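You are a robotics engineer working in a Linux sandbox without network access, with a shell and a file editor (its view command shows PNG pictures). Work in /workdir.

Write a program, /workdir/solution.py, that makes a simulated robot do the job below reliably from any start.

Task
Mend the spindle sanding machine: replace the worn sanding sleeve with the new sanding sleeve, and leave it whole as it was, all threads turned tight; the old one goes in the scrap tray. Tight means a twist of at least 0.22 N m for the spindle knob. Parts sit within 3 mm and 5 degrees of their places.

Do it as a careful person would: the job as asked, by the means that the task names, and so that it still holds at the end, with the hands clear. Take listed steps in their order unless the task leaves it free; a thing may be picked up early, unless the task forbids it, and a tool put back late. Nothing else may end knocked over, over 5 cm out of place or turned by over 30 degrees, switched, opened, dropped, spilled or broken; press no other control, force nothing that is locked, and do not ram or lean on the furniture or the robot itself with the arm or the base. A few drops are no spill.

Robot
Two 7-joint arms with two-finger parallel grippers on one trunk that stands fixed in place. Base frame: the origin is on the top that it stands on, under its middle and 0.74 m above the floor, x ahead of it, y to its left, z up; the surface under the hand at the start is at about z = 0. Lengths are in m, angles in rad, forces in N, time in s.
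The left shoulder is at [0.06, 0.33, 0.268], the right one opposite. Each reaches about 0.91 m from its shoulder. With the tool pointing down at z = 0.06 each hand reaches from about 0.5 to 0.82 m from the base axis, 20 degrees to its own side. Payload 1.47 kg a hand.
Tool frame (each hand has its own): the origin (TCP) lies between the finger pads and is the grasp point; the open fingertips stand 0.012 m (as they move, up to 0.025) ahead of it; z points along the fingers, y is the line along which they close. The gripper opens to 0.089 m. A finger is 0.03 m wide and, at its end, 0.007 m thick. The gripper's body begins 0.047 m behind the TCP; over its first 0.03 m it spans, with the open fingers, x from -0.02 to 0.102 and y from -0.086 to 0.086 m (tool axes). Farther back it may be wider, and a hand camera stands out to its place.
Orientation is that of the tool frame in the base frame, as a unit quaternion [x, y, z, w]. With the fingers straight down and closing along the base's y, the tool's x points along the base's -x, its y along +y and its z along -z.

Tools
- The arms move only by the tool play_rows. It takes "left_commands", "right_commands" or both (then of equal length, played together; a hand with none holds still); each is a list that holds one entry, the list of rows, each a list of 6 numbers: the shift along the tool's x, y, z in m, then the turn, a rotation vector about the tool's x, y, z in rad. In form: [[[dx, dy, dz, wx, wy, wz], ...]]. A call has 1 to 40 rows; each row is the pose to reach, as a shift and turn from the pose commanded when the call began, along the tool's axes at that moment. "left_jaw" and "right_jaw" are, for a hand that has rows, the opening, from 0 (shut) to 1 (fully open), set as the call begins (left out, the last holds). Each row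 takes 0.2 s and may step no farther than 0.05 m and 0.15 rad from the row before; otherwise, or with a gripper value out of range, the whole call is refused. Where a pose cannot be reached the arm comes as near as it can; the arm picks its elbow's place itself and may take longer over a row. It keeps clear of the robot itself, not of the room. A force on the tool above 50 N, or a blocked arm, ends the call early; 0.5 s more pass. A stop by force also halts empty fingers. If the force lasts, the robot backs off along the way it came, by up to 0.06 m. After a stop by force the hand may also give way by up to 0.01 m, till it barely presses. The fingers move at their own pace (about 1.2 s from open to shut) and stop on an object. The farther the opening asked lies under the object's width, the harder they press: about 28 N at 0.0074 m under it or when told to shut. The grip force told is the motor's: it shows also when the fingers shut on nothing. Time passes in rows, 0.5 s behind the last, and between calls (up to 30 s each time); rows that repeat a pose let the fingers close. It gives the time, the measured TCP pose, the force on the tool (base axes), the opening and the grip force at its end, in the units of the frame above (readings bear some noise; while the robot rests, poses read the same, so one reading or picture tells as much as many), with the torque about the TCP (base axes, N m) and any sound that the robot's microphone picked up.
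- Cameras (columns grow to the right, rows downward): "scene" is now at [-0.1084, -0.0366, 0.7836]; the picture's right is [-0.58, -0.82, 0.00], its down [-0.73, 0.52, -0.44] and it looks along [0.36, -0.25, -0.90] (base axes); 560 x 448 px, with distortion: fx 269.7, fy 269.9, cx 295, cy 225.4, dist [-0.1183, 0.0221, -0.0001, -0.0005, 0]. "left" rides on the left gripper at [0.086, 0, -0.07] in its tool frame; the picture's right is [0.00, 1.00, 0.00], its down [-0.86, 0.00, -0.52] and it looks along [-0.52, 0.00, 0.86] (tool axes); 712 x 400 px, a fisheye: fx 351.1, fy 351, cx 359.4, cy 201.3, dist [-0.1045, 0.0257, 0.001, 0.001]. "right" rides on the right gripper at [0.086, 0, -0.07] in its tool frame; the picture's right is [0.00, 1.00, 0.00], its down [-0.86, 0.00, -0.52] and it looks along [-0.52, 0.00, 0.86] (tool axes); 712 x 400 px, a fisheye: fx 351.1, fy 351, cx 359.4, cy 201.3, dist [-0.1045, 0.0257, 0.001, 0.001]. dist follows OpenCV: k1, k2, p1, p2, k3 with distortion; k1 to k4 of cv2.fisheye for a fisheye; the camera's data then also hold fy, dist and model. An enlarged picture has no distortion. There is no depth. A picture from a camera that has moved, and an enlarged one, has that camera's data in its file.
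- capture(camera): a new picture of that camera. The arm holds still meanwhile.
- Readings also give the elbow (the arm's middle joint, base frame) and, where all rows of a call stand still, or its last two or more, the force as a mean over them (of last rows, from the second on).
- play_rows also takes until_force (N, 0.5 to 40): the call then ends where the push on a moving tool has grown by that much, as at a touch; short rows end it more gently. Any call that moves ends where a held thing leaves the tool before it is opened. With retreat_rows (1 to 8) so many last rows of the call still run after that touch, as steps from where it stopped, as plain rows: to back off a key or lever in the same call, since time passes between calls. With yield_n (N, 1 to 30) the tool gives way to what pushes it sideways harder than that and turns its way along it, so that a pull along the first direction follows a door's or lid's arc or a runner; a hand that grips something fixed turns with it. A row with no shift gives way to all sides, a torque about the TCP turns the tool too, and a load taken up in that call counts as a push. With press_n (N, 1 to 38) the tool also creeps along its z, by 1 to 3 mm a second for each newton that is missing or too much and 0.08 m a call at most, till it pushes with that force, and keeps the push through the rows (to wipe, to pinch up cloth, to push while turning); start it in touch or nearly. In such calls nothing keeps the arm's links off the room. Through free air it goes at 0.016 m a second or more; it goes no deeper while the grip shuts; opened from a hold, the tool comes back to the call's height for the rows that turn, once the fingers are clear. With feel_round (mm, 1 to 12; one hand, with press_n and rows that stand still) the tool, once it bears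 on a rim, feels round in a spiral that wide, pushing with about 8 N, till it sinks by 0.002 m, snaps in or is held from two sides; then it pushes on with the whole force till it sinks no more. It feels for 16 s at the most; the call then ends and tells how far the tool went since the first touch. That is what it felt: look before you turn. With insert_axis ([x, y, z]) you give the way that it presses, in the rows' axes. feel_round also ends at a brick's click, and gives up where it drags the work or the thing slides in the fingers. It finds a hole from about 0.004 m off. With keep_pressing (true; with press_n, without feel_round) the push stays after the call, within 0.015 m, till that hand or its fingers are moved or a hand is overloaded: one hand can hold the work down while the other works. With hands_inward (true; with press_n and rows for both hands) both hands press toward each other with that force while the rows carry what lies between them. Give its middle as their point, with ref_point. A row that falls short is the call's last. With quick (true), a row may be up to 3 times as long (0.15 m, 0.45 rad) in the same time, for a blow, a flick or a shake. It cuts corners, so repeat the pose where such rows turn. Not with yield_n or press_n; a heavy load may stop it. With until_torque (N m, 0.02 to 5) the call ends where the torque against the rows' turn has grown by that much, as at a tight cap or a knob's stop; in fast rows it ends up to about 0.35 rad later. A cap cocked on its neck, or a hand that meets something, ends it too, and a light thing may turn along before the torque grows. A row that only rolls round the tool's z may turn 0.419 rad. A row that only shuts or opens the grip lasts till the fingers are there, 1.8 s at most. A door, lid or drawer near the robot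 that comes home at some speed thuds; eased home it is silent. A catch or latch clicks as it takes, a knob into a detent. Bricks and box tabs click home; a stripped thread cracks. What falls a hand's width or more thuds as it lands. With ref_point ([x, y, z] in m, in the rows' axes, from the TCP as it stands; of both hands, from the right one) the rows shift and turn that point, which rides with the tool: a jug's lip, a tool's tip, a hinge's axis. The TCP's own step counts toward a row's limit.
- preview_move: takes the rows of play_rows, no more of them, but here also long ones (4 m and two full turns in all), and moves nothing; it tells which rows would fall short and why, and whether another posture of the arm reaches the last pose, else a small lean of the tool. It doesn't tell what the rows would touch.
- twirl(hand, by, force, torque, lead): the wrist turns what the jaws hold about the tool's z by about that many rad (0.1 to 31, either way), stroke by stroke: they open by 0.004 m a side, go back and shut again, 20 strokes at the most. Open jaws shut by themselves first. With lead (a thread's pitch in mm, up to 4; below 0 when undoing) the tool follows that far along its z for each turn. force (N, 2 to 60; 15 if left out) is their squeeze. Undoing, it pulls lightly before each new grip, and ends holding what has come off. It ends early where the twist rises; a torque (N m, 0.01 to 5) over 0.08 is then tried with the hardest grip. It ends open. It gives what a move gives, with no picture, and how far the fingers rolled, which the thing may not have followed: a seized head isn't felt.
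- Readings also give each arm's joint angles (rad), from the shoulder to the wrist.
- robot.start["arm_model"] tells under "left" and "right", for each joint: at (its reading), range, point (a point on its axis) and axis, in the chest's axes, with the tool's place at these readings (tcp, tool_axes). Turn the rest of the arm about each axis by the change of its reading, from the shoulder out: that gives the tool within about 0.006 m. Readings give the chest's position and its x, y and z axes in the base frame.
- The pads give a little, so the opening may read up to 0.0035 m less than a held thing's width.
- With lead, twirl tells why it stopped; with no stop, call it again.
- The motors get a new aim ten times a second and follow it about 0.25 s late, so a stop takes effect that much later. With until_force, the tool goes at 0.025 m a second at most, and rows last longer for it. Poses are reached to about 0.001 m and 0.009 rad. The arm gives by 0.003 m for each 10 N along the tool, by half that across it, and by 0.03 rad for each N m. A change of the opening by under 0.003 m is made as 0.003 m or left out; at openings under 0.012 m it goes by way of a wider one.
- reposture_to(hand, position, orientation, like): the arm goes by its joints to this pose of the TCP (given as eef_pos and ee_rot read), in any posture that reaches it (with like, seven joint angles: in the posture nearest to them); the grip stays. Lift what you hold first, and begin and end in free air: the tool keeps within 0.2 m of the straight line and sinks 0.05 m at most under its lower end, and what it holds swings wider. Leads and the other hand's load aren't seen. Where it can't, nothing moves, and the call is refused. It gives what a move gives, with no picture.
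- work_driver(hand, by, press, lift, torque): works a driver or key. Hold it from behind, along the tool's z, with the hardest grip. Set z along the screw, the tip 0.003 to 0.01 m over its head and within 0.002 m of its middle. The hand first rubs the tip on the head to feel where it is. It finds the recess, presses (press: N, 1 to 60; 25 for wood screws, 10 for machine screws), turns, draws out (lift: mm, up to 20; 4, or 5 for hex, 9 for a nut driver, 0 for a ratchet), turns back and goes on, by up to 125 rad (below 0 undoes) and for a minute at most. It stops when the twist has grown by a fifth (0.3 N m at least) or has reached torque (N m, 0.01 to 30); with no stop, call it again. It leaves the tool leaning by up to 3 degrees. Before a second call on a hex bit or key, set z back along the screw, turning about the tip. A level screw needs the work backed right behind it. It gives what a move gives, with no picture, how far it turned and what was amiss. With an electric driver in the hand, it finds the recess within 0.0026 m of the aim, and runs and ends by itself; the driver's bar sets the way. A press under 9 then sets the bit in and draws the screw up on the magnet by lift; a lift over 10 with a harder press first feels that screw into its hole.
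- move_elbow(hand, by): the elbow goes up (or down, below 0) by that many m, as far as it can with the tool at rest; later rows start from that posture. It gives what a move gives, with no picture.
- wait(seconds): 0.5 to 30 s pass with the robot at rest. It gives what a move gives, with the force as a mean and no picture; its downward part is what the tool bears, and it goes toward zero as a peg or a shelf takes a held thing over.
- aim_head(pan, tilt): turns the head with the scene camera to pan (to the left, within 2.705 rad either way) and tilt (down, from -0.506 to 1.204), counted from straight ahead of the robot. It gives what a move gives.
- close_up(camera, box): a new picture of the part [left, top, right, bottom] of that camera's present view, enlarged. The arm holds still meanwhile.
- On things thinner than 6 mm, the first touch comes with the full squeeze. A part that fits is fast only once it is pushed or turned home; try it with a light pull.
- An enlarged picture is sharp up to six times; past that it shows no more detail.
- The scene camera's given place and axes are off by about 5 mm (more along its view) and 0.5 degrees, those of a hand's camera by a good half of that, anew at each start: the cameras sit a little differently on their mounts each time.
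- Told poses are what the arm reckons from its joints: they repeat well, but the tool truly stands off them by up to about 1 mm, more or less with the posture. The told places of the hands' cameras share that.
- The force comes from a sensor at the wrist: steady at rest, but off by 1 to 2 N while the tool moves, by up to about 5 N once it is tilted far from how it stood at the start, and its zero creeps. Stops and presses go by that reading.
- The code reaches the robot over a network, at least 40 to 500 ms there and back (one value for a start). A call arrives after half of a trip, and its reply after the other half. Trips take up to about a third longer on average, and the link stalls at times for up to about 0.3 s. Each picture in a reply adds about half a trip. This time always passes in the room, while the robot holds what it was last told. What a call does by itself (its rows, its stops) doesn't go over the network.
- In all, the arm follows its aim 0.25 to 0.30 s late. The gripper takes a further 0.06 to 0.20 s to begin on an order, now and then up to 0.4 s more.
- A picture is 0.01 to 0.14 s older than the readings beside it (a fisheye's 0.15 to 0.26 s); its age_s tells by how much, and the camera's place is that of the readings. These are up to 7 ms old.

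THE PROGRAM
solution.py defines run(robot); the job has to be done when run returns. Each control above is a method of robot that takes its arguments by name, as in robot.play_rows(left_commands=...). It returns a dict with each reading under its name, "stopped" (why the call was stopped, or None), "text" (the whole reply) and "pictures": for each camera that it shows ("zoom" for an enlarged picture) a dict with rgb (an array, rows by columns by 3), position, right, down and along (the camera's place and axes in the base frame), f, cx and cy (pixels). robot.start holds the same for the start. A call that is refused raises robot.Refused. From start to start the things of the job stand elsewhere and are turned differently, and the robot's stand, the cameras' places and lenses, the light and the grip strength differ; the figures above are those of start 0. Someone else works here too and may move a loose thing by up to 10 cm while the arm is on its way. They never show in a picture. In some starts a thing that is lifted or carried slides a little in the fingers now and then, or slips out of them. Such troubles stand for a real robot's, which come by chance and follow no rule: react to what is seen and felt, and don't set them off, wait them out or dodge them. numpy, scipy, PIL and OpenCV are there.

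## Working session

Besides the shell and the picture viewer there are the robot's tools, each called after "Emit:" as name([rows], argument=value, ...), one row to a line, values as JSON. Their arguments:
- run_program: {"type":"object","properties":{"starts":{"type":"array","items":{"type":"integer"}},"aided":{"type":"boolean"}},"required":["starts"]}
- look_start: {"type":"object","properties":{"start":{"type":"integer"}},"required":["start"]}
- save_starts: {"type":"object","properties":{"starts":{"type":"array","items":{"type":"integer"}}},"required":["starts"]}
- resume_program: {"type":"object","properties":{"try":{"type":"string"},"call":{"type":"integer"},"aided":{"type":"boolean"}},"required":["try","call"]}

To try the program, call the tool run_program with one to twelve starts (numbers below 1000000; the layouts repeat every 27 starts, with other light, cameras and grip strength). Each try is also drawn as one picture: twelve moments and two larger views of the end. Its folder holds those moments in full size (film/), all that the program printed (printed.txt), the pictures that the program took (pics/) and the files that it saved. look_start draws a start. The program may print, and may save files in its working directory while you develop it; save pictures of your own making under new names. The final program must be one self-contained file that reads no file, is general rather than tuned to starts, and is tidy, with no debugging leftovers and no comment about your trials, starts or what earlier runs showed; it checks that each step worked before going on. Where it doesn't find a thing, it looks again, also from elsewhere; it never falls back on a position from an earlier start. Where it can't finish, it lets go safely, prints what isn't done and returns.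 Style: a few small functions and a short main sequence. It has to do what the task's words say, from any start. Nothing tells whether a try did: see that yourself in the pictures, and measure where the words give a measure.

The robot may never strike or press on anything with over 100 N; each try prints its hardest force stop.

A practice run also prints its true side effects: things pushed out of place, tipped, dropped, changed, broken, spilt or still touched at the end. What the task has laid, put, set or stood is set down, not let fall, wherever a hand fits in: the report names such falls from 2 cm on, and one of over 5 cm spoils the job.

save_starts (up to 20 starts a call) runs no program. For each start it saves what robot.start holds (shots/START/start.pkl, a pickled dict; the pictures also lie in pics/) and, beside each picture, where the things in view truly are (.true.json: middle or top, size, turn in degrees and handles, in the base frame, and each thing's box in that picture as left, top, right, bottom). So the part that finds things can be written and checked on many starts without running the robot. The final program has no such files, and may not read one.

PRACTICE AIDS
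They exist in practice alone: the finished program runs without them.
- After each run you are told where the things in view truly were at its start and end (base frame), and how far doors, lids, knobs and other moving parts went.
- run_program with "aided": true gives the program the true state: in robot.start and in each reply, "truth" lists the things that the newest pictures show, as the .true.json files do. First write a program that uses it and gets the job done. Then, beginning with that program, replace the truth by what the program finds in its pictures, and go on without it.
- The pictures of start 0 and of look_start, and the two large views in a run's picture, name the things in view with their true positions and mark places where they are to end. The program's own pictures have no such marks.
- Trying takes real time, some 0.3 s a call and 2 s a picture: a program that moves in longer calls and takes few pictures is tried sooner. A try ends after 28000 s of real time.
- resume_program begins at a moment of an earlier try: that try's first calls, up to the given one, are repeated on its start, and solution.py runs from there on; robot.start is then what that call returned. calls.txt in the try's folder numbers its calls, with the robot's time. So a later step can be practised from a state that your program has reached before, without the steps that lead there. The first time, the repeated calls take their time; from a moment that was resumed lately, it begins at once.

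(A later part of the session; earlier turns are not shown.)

```bash
cd /workdir && ls && wc -l src/*.py solution.py && cat dev/build.sh && cat dev/_opt.py && cat dev/inject.py
```

```text
dev
old
pics
runs
shots
solution.py
src
start0
   70 src/a_head.py
   95 src/b_parts.py
  216 src/c_vision.py
  156 src/d_arm.py
  158 src/e_find.py
  149 src/f_handle.py
   86 src/g_knob.py
   60 src/h_main.py
 1083 solution.py
 2073 total
#!/bin/bash
cd /workdir
if [ "$1" = final ]; then cat src/*.py > solution.py; else cat src/*.py dev/tail.py $@ > solution.py; fi
python3 -c "import ast;ast.parse(open('solution.py').read())" && wc -l solution.py
SEED=3; RATE=0.8; DROPS=('knob','worn sleeve','washer','new sleeve')


# ======== dev: deliberate drops
_play = Arm.play; _inj = dict(armed=False, rng=None)
def _dropping(self, rows, **o):
    I = _inj; rng = I['rng']
    if I['armed'] and self.held and not o and len(rows) >= 4 and np.linalg.norm(rows[-1][:3]) > 0.05 and rng.random() < (0.2 if np.hypot(*rows[-1][:2]) < 0.03 else 0.8):
        I['armed'] = False; part = self.held; k = int(rng.integers(1, len(rows) - 1)); start = self.aim
        path = [Pose(start.at + start.turn.apply(r[:3]), start.turn * Rot.from_rotvec(r[3:])) for r in rows]
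        _play(self, rows[:k]); self.held = None
        _play(self, rows_of(self.aim, path[k:k + 3]), right_jaw=min((self.width + 0.012) / 0.089, 1))
        self.held = part; self.release(); self.call('capture', camera='right'); t = [t for t in self.state.get('truth') or [] if part.name.split()[0] in t['name']]
        print(f"DROP {part.name[:4]} #{_n[0]} {path[k].at.round(2)} -> {t and (t[0]['centre'], t[0]['tilt'])}")
        raise Trouble('dropped')
    return _play(self, rows, **o)
Arm.play = _dropping
_works = works
def works(arm, step, *details):
    if _inj['rng'] is None: _inj['rng'] = np.random.default_rng(int(arm.robot.start['pictures']['right']['rgb'].sum()) + SEED)
    _inj['armed'] = bool(details) and details[0].name in DROPS and _inj['rng'].random() < RATE
    return _works(arm, step, *details)
_print0 = print
def print(*a):
    if a[0] == 'Mishap: dropped.': _say('!!', *a)
    else: _print0(a[0].replace('Mishap: ', ' - ')[:110])
```

```bash
cd /workdir && cat src/a_head.py src/b_parts.py src/c_vision.py
```

```text
"""Replace the worn sleeve of a spindle sander, with the right hand and its camera."""
from collections import namedtuple

import cv2
import numpy as np
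from scipy.optimize import least_squares
from scipy.spatial.transform import Rotation as Rot

SHOULDER = np.array([0.06, -0.33])
TABLE_Z, TRAY_Z, STUD_Z, DRUM_Z = 0.068, 0.004, 0.169, 0.143
TRAVEL_Z, CARRY_Z = 0.30, 0.26
FINGERTIP, OPEN, ROOM = 0.024, 0.089, 0.022
PITCH, THREAD, LOBE = 0.0015, 0.009, np.pi / 3
TIGHT = 0.34
SEEN, SURE, SOFT_EDGE = 0.3, 0.48, 4.3
LENS = np.array([0.0, -0.037, -0.1042])
UP = np.array([0.0, 0.0, 1.0])
LEVEL = Rot.identity()

Pose = namedtuple("Pose", "at turn")


class Trouble(Exception):
    """A step did not work."""


def spin(angle):
    return Rot.from_rotvec(angle * UP)


def down(yaw, lean=0.0):
    """The tool pointing down, with its camera toward yaw; a lean raises the camera."""
    return Rot.from_euler("xyz", [np.pi, -lean, yaw])


def heading(turn):
    return np.arctan2(*turn.apply([1, 0, 0])[1::-1])


def tilt_of(pose):
    return np.arccos(np.clip(pose.turn.apply(UP)[2], -1, 1))


def bearing(at):
    return np.arctan2(at[..., 1] - SHOULDER[1], at[..., 0] - SHOULDER[0])


def polar(angle, radius, z):
    """The place at a bearing and distance from the shoulder."""
    return np.r_[SHOULDER + radius * np.array([np.cos(angle), np.sin(angle)]), z]


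def wrap(angle, period=2 * np.pi):
    return (angle + period / 2) % period - period / 2


def gap(one, other):
    """The level distance between places."""
    return np.linalg.norm(one[..., :2] - other[..., :2], axis=-1)


def above(at, z):
    return np.array([at[0], at[1], z])


def grid(centre, half, step):
    ticks = np.arange(-round(half / step), round(half / step) + 1) * step
    return np.stack(np.meshgrid(ticks, ticks, [0.0], indexing="ij"), -1).reshape(-1, 3) + centre


# ---------------------------------------------------------------- the parts
# An edge is a row of samples: point, tangent, the normals of the two faces that meet there,
# and whether it is sharp (seen whenever a face is) or round (seen only as a silhouette).

ANGLES = np.arange(60) * np.pi / 30
CIRCLE = np.c_[np.cos(ANGLES), np.sin(ANGLES), np.zeros(60)]


def rim(radius, z, end, sharp=True, hole=False):
    """The edge round one end (+1 top, -1 bottom) of a body or of its hole; radius may vary with ANGLES."""
    points = CIRCLE * np.reshape(radius, (-1, 1)) + z * UP
    tangents = np.roll(points, -1, 0) - np.roll(points, 1, 0)
    tangents /= np.linalg.norm(tangents, axis=1, keepdims=True)
    face = np.tile(end * UP, (60, 1))
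    return np.stack([points, tangents, face, face if hole else np.cross(tangents, UP), face * 0 + sharp], 1)


def flanks(radius, low, high, count):
    """Samples of the lines along a body, two of which bound it in any view."""
    ring = (CIRCLE * np.reshape(radius, (-1, 1)))[::2]
    sides = np.cross(np.roll(ring, -1, 0) - ring, UP)
    return np.vstack([np.stack([ring + z * UP, ring * 0 + UP, np.roll(sides, 1, 0), sides, ring * 0], 1)
                      for z in np.linspace(low, high, count)])


def skin(*rings):
    """Points where a part's colour is looked for, from (radius, z) pairs."""
    return np.vstack([CIRCLE[::10] * radius + z * UP for radius, z in rings])


def band(radius, z):
    """A marking round a body."""
    return np.stack([CIRCLE * radius + z * UP, np.cross(UP, CIRCLE), CIRCLE, CIRCLE, CIRCLE * 0 + 1], 1)[::2]


# rests are the ways a part can lie, upright first: its tilt, the height of its middle, and that of the TCP over it.
# On the spindle its middle is at seat, and the TCP higher by grip. blocks are (radius, z) discs that hide its edges.
Part = namedtuple("Part", "name colour edges skin width rests seat grip corners blocks", defaults=(0, 0, 0, ()))
STAR = 0.0189 + 0.0016 * np.cos(6 * ANGLES)
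DISC = Part("machine", "purple", rim(0.0438, 0, 1), skin((0.032, 0), (0.039, 0)), width=0.088,
            rests=[(0, TABLE_Z, 0)], seat=TABLE_Z, blocks=[(0.025, z) for z in np.arange(0.02, 0.12, 0.015)])
TRAY = Part("tray", "yellow", rim(0.065 / np.sum(CIRCLE ** 10, 1) ** 0.1, 0.015, 1), skin((0.035, 0), (0.055, 0.01)),
            width=0.13, rests=[(0, 0.015, 0)], corners=4)
NEW = Part("new sleeve", "red",
           np.vstack([rim(r, end * 0.0375, end, r < 0.02, r < 0.02) for r in (0.022, 0.0198) for end in (1, -1)]
                     + [flanks(0.022, -0.034, 0.034, 15)]),
           skin((0.016, -0.028), (0.016, -0.014), (0.016, 0.0)), width=0.044,
           rests=[(0, 0.0375, 0.0375), (1.2, 0.034, 0.016), (np.pi / 2, 0.0215, 0.004)], seat=0.1055, grip=0.0375)
WORN = NEW._replace(name="worn sleeve", colour="tan", edges=np.vstack(
    [NEW.edges] + [band(0.022, end * z) for end in (1, -1) for z in (0.012, 0.0207, 0.0312)]))
WASHER = Part("washer", "steel",
              np.vstack([edge for end in (1, -1) for edge in (rim(0.0239, end * 0.0045, end),
                                                              rim(0.0055, end * 0.0045, end, hole=True)[::3])]),
              skin((0.011, 0.0045), (0.018, 0.0045)), width=0.048, rests=[(0, 0.0045, 0.0195)], seat=0.1483, grip=0.013)
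KNOB = Part("knob", "black",
            np.vstack([rim(STAR, 0.0107, 1, False), rim(STAR, -0.0007, -1, False), flanks(STAR, 0.001, 0.009, 7),
                       rim(0.0125, -0.0127, -1, False), flanks(0.0125, -0.012, -0.004, 7),
                       rim(0.0075, -0.013, -1, hole=True)[::3]]),
            skin((0.009, -0.0015), (0.014, -0.0015)), width=0.037,
            rests=[(0, 0.013, 0.017), (1.06, 0.017, 0.007), (np.pi / 2, 0.018, 0.006), (np.pi, 0.013, 0.011)],
            seat=0.166, grip=0.017, corners=6, blocks=[(0.019, 0.0), (0.0125, -0.0124)])


def half(part):
    """Half the height of an upright part."""
    return part.rests[0][1]


def unblocked(part, points, eye):
    """For which points the line of sight misses the part's blocks, before and behind; all in the part's frame."""
    clear = np.ones(np.broadcast_shapes(points.shape, eye.shape)[:-1], bool)
    for radius, z in part.blocks:
        share = (z - points[..., 2]) / (eye[..., 2] - points[..., 2] + 1e-9)
        crossing = points[..., :2] + share[..., None] * (eye - points)[..., :2]
        own = np.abs(z - points[..., 2]) < np.where(share > 0, 0.002, 0.011)
        clear &= own | (np.linalg.norm(crossing, axis=-1) > radius)
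    return clear


def showing(part, eye):
    """Which edge samples show from an eye (or from many) given in the part's frame."""
    points, _, first, second, sharp = part.edges.transpose(1, 0, 2)
    first, second = (eye @ normal.T > np.sum(points * normal, 1) for normal in (first, second))
    return np.where(sharp[:, 0] > 0, first | second, first ^ second) & unblocked(part, points, eye[..., None, :])


def turns(part, tilt=0.0):
    """The turns in which a part looks different at one tilt."""
    if np.sin(tilt) > 0.1:
        yaws = ANGLES[::2] if part.corners else ANGLES[:30 if tilt > 1.5 else 60]
        return [Rot.from_euler("zyz", [LOBE / 2, tilt, yaw]) for yaw in yaws]
    yaws = ANGLES[::10] / part.corners if part.corners else [0.0]
    return [Rot.from_euler("yz", [tilt, yaw]) for yaw in yaws]


# ---------------------------------------------------------------- seeing

class View:
    """A wide or enlarged picture of the hand's camera; mount is that camera's error (shift, pitch, roll)."""

    def __init__(self, picture, tool, mount):
        self.picture, self.tool, self.mount = picture, tool, mount
        rgb = cv2.GaussianBlur(picture["rgb"].astype(np.float32), (0, 0), 0.8)
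        hue, sat, val = cv2.cvtColor(rgb, cv2.COLOR_RGB2HSV).transpose(2, 0, 1)
        greenness, warmth = rgb @ np.float32([-0.5, 1, -0.5]), rgb[..., 0] - rgb[..., 2]
        green = (hue > 80) & (hue < 185) & (greenness > 2.5 + 0.06 * val)
        self.smooth = np.dstack([rgb, 3 * greenness])
        self.colours = {
            "green": green,
            "purple": (hue > 245) & (hue < 330) & (sat > 0.13),
            "red": ((hue < 20) | (hue > 350)) & (sat > 0.35),
            "yellow": (hue > 34) & (hue < 62) & (sat > 0.5) & (val > 50),
            "tan": (hue > 22) & (hue < 80) & (sat < 0.6) | (sat < 0.1) & (val > 110) | (val < 45) & ~green,
            "steel": (sat < 0.25) & (val > 70) & ~green,
            "brass": (hue > 25) & (warmth > 5 + 0.2 * val),
            "black": (val < max(140, 0.85 * np.median(val))) & (np.abs(greenness) < 2.5 + 0.04 * val) & (warmth < 3 + 0.12 * val),
        }

    def camera(self):
        axes = np.column_stack([self.picture[key] for key in ("right", "down", "along")])
        tilt = Rot.from_rotvec([self.mount[3], 0.856 * self.mount[4], 0.516 * self.mount[4]])
        return self.tool.at + axes @ (LENS + self.mount[:3]), axes @ tilt.as_matrix()

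    def project(self, points):
        eye, axes = self.camera()
        local = (points - eye) @ axes
        off = np.linalg.norm(local[..., :2], axis=-1) + 1e-12
        bend = np.arctan2(off, local[..., 2])
        dist = self.picture.get("dist")
        bend = np.tan(bend) if dist is None else bend * np.polyval([*dist[::-1], 1], bend ** 2)
        focal = [self.picture["f"], self.picture.get("fy", self.picture["f"])]
        return local[..., :2] * (bend / off)[..., None] * focal + [self.picture["cx"], self.picture["cy"]]

    def has(self, colour, points):
        return sample(self.colours[colour].astype(np.float32), self.project(points)) > 0.5

    def rgb_at(self, pixels):
        return sample(self.smooth, pixels, cv2.BORDER_REPLICATE)

    def shade(self, points):
        return self.rgb_at(self.project(points))[..., 1]

    def contrast(self, pixels, way):
        return np.linalg.norm(self.rgb_at(pixels + way) - self.rgb_at(pixels - way), axis=-1)

    def across(self, points, tangents):
        """Pixels of edge points, the directions across the edge there, and pixels per metre."""
        pixels = self.project(points)
        along = self.project(points + 1e-4 * tangents) - pixels
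        normals = along[..., ::-1] * [1, -1] / (np.linalg.norm(along, axis=-1, keepdims=True) + 1e-12)
        return pixels, normals, self.picture["f"] / np.linalg.norm(points - self.camera()[0], axis=-1)


def sample(image, pixels, border=cv2.BORDER_CONSTANT):
    """The image's values at any array of pixels."""
    flat = pixels.reshape(-1, 2).astype(np.float32)
    block = np.resize(flat, (len(flat) // 1000 + 1, 1000, 2))
    values = cv2.remap(image, block, None, cv2.INTER_LINEAR, borderMode=border)
    return values.reshape(-1, *image.shape[2:])[:len(flat)].reshape(pixels.shape[:-1] + image.shape[2:])


def scores(view, part, places, turn, slack):
    """How well the part, at each of the places, explains the picture's edges and colours (0 to 1)."""
    eyes = turn.inv().apply(view.camera()[0] - places)
    which, edge = np.nonzero(showing(part, eyes))
    pixels, normals, scale = view.across(places[which] + turn.apply(part.edges[edge, 0]), turn.apply(part.edges[edge, 1]))
    reach = np.maximum(slack * scale, 1.2)[:, None]
    step, slope, drift = (view.contrast(pixels, reach * way) for way in (normals, 2 * normals, normals[:, ::-1] * [1, -1]))
    shadow = 0.8 * (slope - step) * (reach[:, 0] > SOFT_EDGE)
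    sharpness = np.maximum(step - np.maximum(drift, shadow), 0) / (step + 3 + 0.06 * view.rgb_at(pixels)[:, 1])
    outline = np.bincount(which, sharpness, len(places)) / np.maximum(np.bincount(which, minlength=len(places)), 1)
    clear = unblocked(part, part.skin, eyes[:, None])
    coloured = view.has(part.colour, places[:, None] + turn.apply(part.skin))
    return outline * np.minimum(np.sum(clear & coloured, 1) / np.maximum(0.75 * np.sum(clear, 1), 1), 1)


def snap(view, part, pose, reach):
    """The part's showing edge points, each with the nearest strong edge of the picture across it."""
    edges = part.edges[showing(part, pose.turn.inv().apply(view.camera()[0] - pose.at))]
    pixels, normals, scale = view.across(pose.at + pose.turn.apply(edges[:, 0]), pose.turn.apply(edges[:, 1]))
    steps = np.linspace(-1, 1, 41)
    line = pixels[:, None] + (normals * np.maximum(reach * scale, 2.0)[:, None])[:, None] * steps[:, None]
    contrast = view.contrast(line, 0.7 * normals[:, None])
    best = np.argmax(contrast * np.exp(-0.7 * steps ** 2), 1)
    every = np.arange(len(best))
    weight = contrast[every, best] / (contrast[every, best] + 6)
    return edges[:, 0], line[every, best], normals * (weight / scale)[:, None]


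def adjust(scene, spread, found=None):
    """The numbers, each within about its spread, with which scene(numbers) best fits the pictures' edges.

    scene gives a list of (view, part, pose); found are edges already matched to it."""
    basis = np.diag(spread)[:, np.flatnonzero(spread)]

    def misses(shares, noise):
        gaps = np.concatenate([np.sum((view.project(pose.at + pose.turn.apply(points)) - pixels) * normals, 1) / noise
                               for (view, _, pose), (points, pixels, normals) in zip(scene(basis @ shares), found)])
        return np.r_[gaps / (1 + gaps ** 2) ** 0.3, 0.5 * shares]

    shares = np.zeros(basis.shape[1])
    for reach in (0.002, 0.001, 0.0006):
        found = found or [snap(*item, reach) for item in scene(basis @ shares)]
        shares, found = least_squares(misses, shares, args=(reach / 3,), max_nfev=15).x, None
    return basis @ shares


def refine(view, part, pose, spread, axes=LEVEL):
    """The score and the pose fitted to the picture; spread is how far it may shift along and turn about the axes."""
    def moved(by):
        return Pose(pose.at + axes.apply(by[:3]), Rot.from_rotvec(axes.apply(by[3:])) * pose.turn)

    fitted = moved(adjust(lambda by: [(view, part, moved(by))], spread))
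    return scores(view, part, fitted.at[None], fitted.turn, 0.0006)[0], fitted


def best_of(view, part, places, choices, slack):
    """The best pose of all places with all choices of turn."""
    turn, place = divmod(int(np.argmax([scores(view, part, places, turn, slack) for turn in choices])), len(places))
    return Pose(places[place], choices[turn])


def measure(view, part, at):
    """The score and exact pose of an upright part that stands near a place."""
    pose = best_of(view, part, grid(at, 0.012, 0.0015), turns(part), 0.001)
    return refine(view, part, pose, [0.003, 0.003, 0, 0, 0, 0.03 * part.corners])


def on_spindle(view, part, foot):
    """The score and exact pose of a part anywhere along the spindle."""
    places = above(foot, part.seat) + np.arange(-0.002, STUD_Z + half(part) - part.seat, 0.001)[:, None] * UP
    pose = best_of(view, part, places, turns(part), 0.001)
    return refine(view, part, pose, [0.0001, 0.0001, 0.003, 0, 0, 0.03 * part.corners])


def in_hand(view, part, width):
    """The score and pose of a held part, which the pads squeeze and hide, and which may have slid or tipped."""
    edges, tool = part.edges.copy(), view.tool
    edges[:, 0, 1] *= min(1.0, (width + 0.0012) / part.width)
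    part = part._replace(edges=edges[(np.abs(edges[:, 0, 1]) < 0.36 * part.width) | (edges[:, 0, 2] < -0.02)])
    places = tool.at + tool.turn.apply((part.grip + np.arange(-0.009, 0.022, 0.001))[:, None] * UP)
    tips = [tool.turn * Rot.from_euler("xy", [np.pi, tip]) for tip in np.radians(np.arange(-20, 21, 5))]
    return refine(view, part, best_of(view, part, places, tips, 0.001), [0.0005, 0.0003, 0.003, 0, 0.03, 0], tool.turn)


def apart(view, part, middles):
    """How clearly a thing at each of the middles stands out from the bench, or the knob from the paler table."""
    around = middles[:, None] + CIRCLE[::3] * (np.hypot(part.width / 2, half(part)) + 0.008)
    clear = view.has("green", around)
    if part is not KNOB:
        return np.mean(clear, 1)
    own = np.median(view.shade(middles[:, None] + part.skin), 1, keepdims=True)
    clear |= (around[..., 2] > TABLE_Z) & (view.shade(around) > 1.4 * own)
    return np.mean(clear, 1) - np.mean(view.has("black", around) & ~clear, 1)


def plausible(view, part, middles, tilt):
    """Those of the middles at which the picture shows a patch of the part's colour."""
    skins = middles[:, None] + turns(part, tilt)[0].apply(part.skin)
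    middles = middles[np.mean(view.has(part.colour, skins), 1) > 0.4]
    return middles[apart(view, part, middles) > -0.2]


def banded(view, middles, turn):
    """At which of the middles the worn sleeve would show a pale waist between two dark bands."""
    axis, sight = turn.apply(UP), view.camera()[0] - middles
    side = sight - np.outer(sight @ axis, axis)
    waist = middles + WORN.width / 2 * side / np.linalg.norm(side, axis=1, keepdims=True)
    bands = waist + np.reshape([-0.026, 0.026], (2, 1, 1)) * axis
    return np.all((view.shade(bands) < 0.7 * view.shade(waist)) & ~view.has("green", bands), 0)


def search(view, part, places):
    """Where a thing may lie on the given places, as rows of score and middle."""
    rows = []
    for tilt, height, _ in part.rests:
        middles = plausible(view, part, places + height * UP, tilt)
        for turn in turns(part, tilt)[::3]:
            some = middles[banded(view, middles, turn)] if part is WORN else middles
            rows.append(np.c_[scores(view, part, some, turn, 0.003) + 0.3 * (apart(view, part, some) - 0.5), some])
    return np.vstack(rows)


def signs(view, part, pose):
    """What tells the worn sleeve from the red one, and the knob, with its brass insert, from a shadow."""
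    def share(colour, points):
        return np.mean(view.has(colour, pose.at + pose.turn.apply(points)))

    if part is not KNOB:
        return -0.5 * share("red", part.skin) * (part is WORN)
    sight = view.camera()[0] - pose.at
    insert_shows = pose.turn.apply(UP) @ sight < -0.4 * np.linalg.norm(sight)
    brass = share("brass", 0.006 * CIRCLE - half(KNOB) * UP)
    return 0.3 * (brass - 0.5) * insert_shows + 0.14 * (apart(view, part, pose.at[None])[0] - 0.5)


def examine(view, part, places):
    """The score and exact pose of a thing that lies in any way on one of the given places."""
    fits = [(0.0, None)]
    for level in np.unique(places[:, 2]):
        for tilt, height, _ in part.rests:
            middles = plausible(view, part, places[places[:, 2] == level] + height * UP, tilt)
            if len(middles):
                pose = best_of(view, part, middles, turns(part, tilt), 0.0015)
                leaning = 0.1 < tilt < 1.5 and not part.corners
                for _ in range(2):
                    score, pose = refine(view, part, pose, [0.003, 0.003, *leaning * np.array([0.002, 0.05, 0.05]), 0.1])
                fits.append((score + signs(view, part, pose), pose))
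    return max(fits, key=lambda fit: fit[0])
```

```bash
cd /workdir && cat src/d_arm.py src/e_find.py
```

```text
# ---------------------------------------------------------------- the arm

LOOKOUTS = [polar(angle, radius, 0.38)
            for angle, radius in ((0.25, 0.28), (1.0, 0.4), (-0.7, 0.28), (0.3, 0.45), (1.3, 0.3), (1.0, 0.58))]
CELL = 0.005
BENCH = grid([0.3, -0.2, 0.0], 0.65, CELL)
VOXELS = BENCH.reshape(int(np.sqrt(len(BENCH))), -1, 3) + np.reshape([0, 0.06, 0.11, 0.16, 0.21], (-1, 1, 1, 1)) * UP


def between(start, goal, share):
    swing = (goal.turn * start.turn.inv()).as_rotvec()
    return Pose(start.at + share * (goal.at - start.at), Rot.from_rotvec(share * swing) * start.turn)


def straight(start, goal, step=0.04):
    """The poses of a straight move, with a rest at its end."""
    count = max(np.linalg.norm(goal.at - start.at) / step, (goal.turn * start.turn.inv()).magnitude() / 0.13)
    return [between(start, goal, share) for share in np.linspace(0, 1, int(min(count, 38)) + 2)[1:]] + [goal]


def rows_of(start, path):
    back = start.turn.inv()
    return [np.r_[back.apply(pose.at - start.at), (back * pose.turn).as_rotvec()].tolist() for pose in path]


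def squeeze(part):
    """The opening asked for to hold a part; a sleeve stays round enough only in a light grip."""
    return 0.038 if part is NEW or part is WORN else 0.0


class Arm:
    """The right arm: its readings, moves and camera, what it holds, and what it has seen of the bench."""

    def __init__(self, robot):
        self.robot, self.state = robot, dict(robot.start)
        self.aim, self.mount, self.held, self.gripped = self.pose(), np.zeros(5), None, 0.0
        self.known, self.approaches = {}, []
        self.solid, self.skyline = np.ones(VOXELS.shape[:-1], bool), None

    def call(self, name, **options):
        try:
            reply = getattr(self.robot, name)(**options)
        except self.robot.Refused as refusal:
            raise Trouble(f"{name} was refused: {refusal}")
        self.state.update(reply)
        return reply

    def pose(self, hand="right"):
        return Pose(np.array(self.state[hand + "_eef_pos"]), Rot.from_quat(self.state[hand + "_ee_rot"]))

    @property
    def width(self):
        return self.state["right_gripper_width"]

    def play(self, rows, **options):
        """Plays rows and tells whether they were cut short; raises if what was held is gone."""
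        stopped = self.call("play_rows", right_commands=[rows], **options)["stopped"] or ""
        at, turn = self.aim
        self.aim = Pose(at + turn.apply(rows[-1][:3]), turn * Rot.from_rotvec(rows[-1][3:]))
        miss = np.linalg.norm(self.pose().at - self.aim.at)
        if stopped or "press_n" in options or miss > 0.005:
            self.aim = self.pose()
        elif miss < 0.0015:
            self.aim = between(self.aim, self.pose(), 0.2)
        part = self.held
        if part and ("left the tool" in stopped or self.width < max(self.gripped - 0.008, squeeze(part) + 0.001)):
            self.release()
            raise Trouble(f"the {part.name} slipped out of the fingers")
        return bool(stopped)

    def move(self, at, turn=None, step=0.04, **options):
        """A straight move; tells whether it was cut short."""
        path = straight(self.aim, Pose(at, self.aim.turn if turn is None else turn), step)
        return self.play(rows_of(self.aim, path), **options)

    def go(self, at, turn=None, **options):
        """A straight move that has to arrive."""
        if self.move(at, turn, **options) or np.linalg.norm(self.pose().at - at) > 0.01:
            raise Trouble("the hand did not get through to its place")

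    def creep(self, at, turn=None, force=8, **options):
        """A slow move that has to arrive without touching anything."""
        self.go(at, turn, step=0.005, until_force=force, **options)

    def rise(self):
        """Straight up to the height at which the hand clears the things on the bench."""
        (at, turn), clear = self.aim, CARRY_Z if self.held else TRAVEL_Z
        if at[2] < clear - 0.005 or turn.apply(UP)[2] > -0.99:
            self.go(above(at, clear), down(heading(turn)))
        return clear

    def unwind(self):
        """Goes to the first lookout by the joints, into the posture with the elbow up."""
        home = LOOKOUTS[0]
        self.move(above(self.aim.at, 0.4), right_jaw=1.0)
        self.call("reposture_to", hand="right", position=home.tolist(),
                  orientation=down(bearing(home)).as_quat().tolist(), like=[bearing(home), -0.6, 0, 2.1, 0, 1.6, 0])
        self.aim = self.pose()

    def travel(self, at, yaw=None):
        """Up, and round the shoulder to above a place, with the camera toward yaw or else outward."""
        height = max(self.rise(), at[2])
        if not self.held and abs(self.state["right_joint angles"][0] - bearing(self.aim.at)) > 1.5:
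            self.unwind()
        goal = np.array([bearing(at), gap(at, SHOULDER), height, 0 if yaw is None else wrap(yaw - bearing(at))])
        for _ in range(4):
            here, turn = self.aim
            start = np.array([bearing(here), gap(here, SHOULDER), here[2], wrap(heading(turn) - bearing(here))])
            change = goal - start
            count = int(max(np.linalg.norm(change[:3] * [max(start[1], goal[1]), 1, 1]) / 0.04,
                            abs(change[0] + change[3]) / 0.13)) + 1
            path = [Pose(polar(angle, radius, z), down(angle + roll))
                    for angle, radius, z, roll in np.linspace(start, goal, count + 1)[1:23]]
            if self.play(rows_of(self.aim, path + path[-1:])):
                raise Trouble("the hand was stopped on its way")
            if count <= len(path):
                return

    def roll(self, angle, step=0.4, **options):
        """Turns the hand about its own axis, anticlockwise from above; tells whether that was cut short."""
        count = int(abs(angle) / step) + 1
        return self.play([[0, 0, 0, 0, 0, -angle * (row + 1) / count] for row in range(count)], **options)

    def reaches(self, at, turn):
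        """Whether the tool can come down to a place below it with that turn."""
        over = above(at, self.aim.at[2])
        path = [Pose(over, down(bearing(at))), Pose(over, down(heading(turn))), Pose(over, turn), Pose(at, turn)]
        return "fall short" not in self.call("preview_move", right_commands=[rows_of(self.aim, path)])["text"]

    def grip(self, part, width):
        self.play([[0] * 6], right_jaw=squeeze(part) / OPEN)
        self.gripped = self.width
        if self.width < squeeze(part) + 0.001 or abs(self.width - width) > (0.0055 if width == part.width else 0.012):
            raise Trouble(f"the fingers missed the {part.name}")

    def release(self, opening=0.075):
        if self.held:
            self.known[self.held.name], self.held = self.aim.at, None
        self.play([[0] * 6], right_jaw=min(max(opening, self.width) / OPEN, 1.0))

    def look(self):
        """A new view; the space through which it shows the green bench is noted as free."""
        view = View(self.call("capture", camera="right")["pictures"]["right"], self.pose(), self.mount)
        self.solid &= ~view.has("green", VOXELS)
        self.skyline = np.float32(np.maximum(0.02 * self.solid[0], 0.07 * np.cumprod(self.solid[1:], 0).sum(0)))
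        return view

    def look_at(self, at):
        """An enlarged view of a place."""
        wide = self.look()
        height, width, _ = wide.picture["rgb"].shape
        pixels = wide.project(at + np.vstack([0.09 * CIRCLE, 0.045 * CIRCLE + 0.06 * UP]))
        box = np.r_[np.clip(pixels.min(0), 0, [width - 60, height - 60]), np.clip(pixels.max(0), 60, [width, height])]
        return View(self.call("close_up", camera="right", box=box.astype(int).tolist())["pictures"]["zoom"], wide.tool, self.mount)


# ---------------------------------------------------------------- finding things and room

ROUND = np.arange(24) * np.pi / 12
# Points of the fingertips, and of the gripper's body and the wrist, in the tool's frame.
FINGERS = grid([0, 0, 0.02], 0.05, 0.01) * [0.34, 0.9, 1]
BODY = np.vstack([grid([0.05, 0, -0.047], 0.1, 0.02) * [0.8, 1, 1], grid([0, 0, 0], 0.08, 0.02)[:, ::-1] * [1, 1, 1.4] - 0.2 * UP])
AROUND = np.vstack([CIRCLE[::3] * radius for radius in (0.01, 0.03, 0.045, 0.06)])


def on_bench(chart, points):
    """What a chart of the bench says under the points."""
    return sample(chart, (points - BENCH[0])[..., 1::-1] / CELL, cv2.BORDER_REPLICATE)


def blocked(arm, points):
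    """The share of the points that lie in space not seen free; those in a thing of the job weigh more."""
    things = np.any([(gap(points, at) < 0.035) & (points[:, 2] < (STUD_Z + 0.01 if name == DISC.name else 0.08))
                     for name, at in arm.known.items()], 0)
    return np.mean((on_bench(arm.skyline, points) > np.maximum(points[:, 2], 0.005)) + 4 * things)


def crowding(arm, at, turn):
    """How little room the hand has at a pose."""
    return 5 * blocked(arm, at + turn.apply(FINGERS)) + blocked(arm, at + turn.apply(BODY))


def hover(arm, at, yaws, dislike):
    """Turns the hand above a place to the roomiest yaw with which it can come down there and has not yet tried to."""
    def cost(yaw):
        tries = sum(gap(at, place) < 0.02 and abs(wrap(yaw - tried)) < 0.2 for place, tried in arm.approaches)
        return crowding(arm, at, down(yaw)) + dislike(yaw) + 0.5 * tries + 0.01 * abs(wrap(yaw - bearing(at)))

    for yaw in sorted(yaws, key=cost):
        if arm.reaches(at, down(yaw)):
            arm.approaches.append((at, yaw))
            arm.travel(at, yaw)
            return yaw
    raise Trouble("the hand cannot get at that place")


def free_place(arm, lean):
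    """Goes above a bare spot of the bench near by, with room for the leaning hand; gives it with the tool's turn."""
    def cost(place):
        return (crowding(arm, place.at + 0.03 * UP, place.turn) + 3 * blocked(arm, place.at + 1.5 * AROUND)
                + 0.1 * gap(place.at, arm.aim.at))

    spots = [spot for spot in grid(BENCH.mean(0), 0.39, 0.03) if abs(gap(spot, SHOULDER) - 0.38) < 0.14]
    places = [Pose(spot, down(bearing(spot) + roll, lean)) for spot in spots for roll in (-2.0, -1.6, -1.2, 1.2, 1.6, 2.0)]
    for _ in range(6):
        spot, turn = min(places, key=cost)
        arm.travel(spot, heading(turn))
        if np.mean(arm.look().has("green", spot + AROUND)) > 0.9 and arm.reaches(spot + FINGERTIP * UP, turn):
            return spot, turn
        places = [place for place in places if gap(place.at, spot) > 0.05]
    raise Trouble("no bare spot is left on the bench")


def resting_places(arm, part, spots, raised=()):
    """Where over the spots a thing may rest: on the bench, on the machine's table, or raised on something flat."""
    spots = spots[(np.abs(gap(spots, SHOULDER) - 0.42) < 0.3) & (np.abs(bearing(spots) - 0.2) < 2.1)]
    if part is DISC:
        return spots
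    if part is NEW or part is TRAY:
        room = on_bench(cv2.blur(np.float32(~arm.solid[0]), (31, 31)), spots) > 0.2
    else:
        room = on_bench(cv2.dilate(arm.skyline, np.ones((5, 5))), spots) < 0.15
    taken = on_bench(arm.skyline, spots)
    table = (gap(spots, arm.known[DISC.name]) < 0.16) & (taken > 0.05) & bool(part.grip)
    return np.vstack([spots[room], spots[table] + TABLE_Z * UP] + [spots[room & (taken > 0)] + z * UP for z in raised])


def recognise(arm, part, near):
    """The score and pose of a thing near a place in view."""
    view, raised = (arm.look_at(near), (TRAY_Z, 0.012, 0.02)) if part.grip else (arm.look(), ())
    return examine(view, part, resting_places(arm, part, grid(above(near, 0.0), 0.03, 0.002), raised))


def likely_places(arm, part):
    """Where a thing was last, then what looks most like it from there and from one lookout after another."""
    moved = part.name in arm.known
    if moved:
        yield arm.known[part.name]
    tried = [at for name, at in arm.known.items() if name not in (part.name, TRAY.name)]
    for lookout in [None] * moved + LOOKOUTS:
        if lookout is not None:
            arm.travel(lookout)
        rows = search(arm.look(), part, resting_places(arm, part, BENCH))
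        if moved:
            rows[:, 0] += 0.1 * (on_bench(arm.skyline, rows[:, 1:]) < 0.01) - 0.3 * gap(rows[:, 1:], arm.known[part.name])
        for _ in range(3):
            rows = rows[np.all([rows[:, 0] > SEEN] + [gap(rows[:, 1:], at) > 0.025 for at in tried], 0)]
            if len(rows):
                tried.append(rows[np.argmax(rows[:, 0]), 1:])
                yield tried[-1]


def sights(arm, near):
    """Two yaws with which to look at a place: the least hidden one near to outward, and the best from another side."""
    def hidden(yaw):
        return blocked(arm, near + down(yaw).apply(BODY))

    yaws = bearing(near) + np.array([0.0, -0.8, 0.8, -1.6, 1.6, -2.4, 2.4])
    first = min(yaws, key=lambda yaw: round(hidden(yaw), 1))
    return first, min(yaws[np.abs(yaws - first) > 1], key=hidden)


def find(arm, part):
    """The pose of a thing, seen from above it."""
    for near in likely_places(arm, part):
        near = above(near, min(near[2], TABLE_Z))
        for yaw in sights(arm, near) if part.grip else [None]:
            arm.travel(near, yaw)
            score, pose = recognise(arm, part, near)
            if score > (SURE if part.grip else SEEN):
                arm.known[part.name] = pose.at
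                return pose
            if score < SEEN + 0.05:
                break
    raise Trouble(f"the {part.name} is nowhere to be seen")


def expect(part, score, pose):
    if score < SEEN:
        raise Trouble(f"the {part.name} is not where it should be")
    return pose


def calibrate(arm):
    """Finds the camera's mounting error from views of the spindle with the hand turned three ways."""
    foot = find(arm, DISC).at
    arm.travel(foot)
    views = [arm.look()]
    for roll in (-np.pi / 2, 0.0, np.pi / 2):
        arm.move(above(foot, 0.205), down(bearing(foot) + roll))
        views.append(arm.look())
    turn = expect(KNOB, *measure(views[0], KNOB, above(foot, KNOB.seat))).turn

    def scene(numbers):
        arm.mount[:] = numbers[:5]
        return [(view, part, Pose(above(foot[:2] + numbers[5:7], part.seat), spin(numbers[7]) * turn))
                for view in views for part in (DISC, KNOB)]

    found = [snap(view, part, Pose(measure(view, part, pose.at)[1].at, turn), 0.002)
             for view, part, pose in scene(np.zeros(8))]
    fitted = scene(adjust(scene, [0.003, 0.003, 0.005, 0.005, 0.005, 0.01, 0.01, 0.1], found))
    if np.median([scores(view, part, pose.at[None], pose.turn, 0.0006) for view, part, pose in fitted]) < SEEN:
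        arm.mount[:] = 0.0
        raise Trouble("the views of the spindle do not agree")


def inspect(arm, part):
    """Looks at the spindle from close by; gives the score and pose of a part on it."""
    foot = find(arm, DISC).at
    arm.go(above(foot, 0.22))
    view = arm.look()
    return on_spindle(view, part, expect(DISC, *measure(view, DISC, foot)).at)
```

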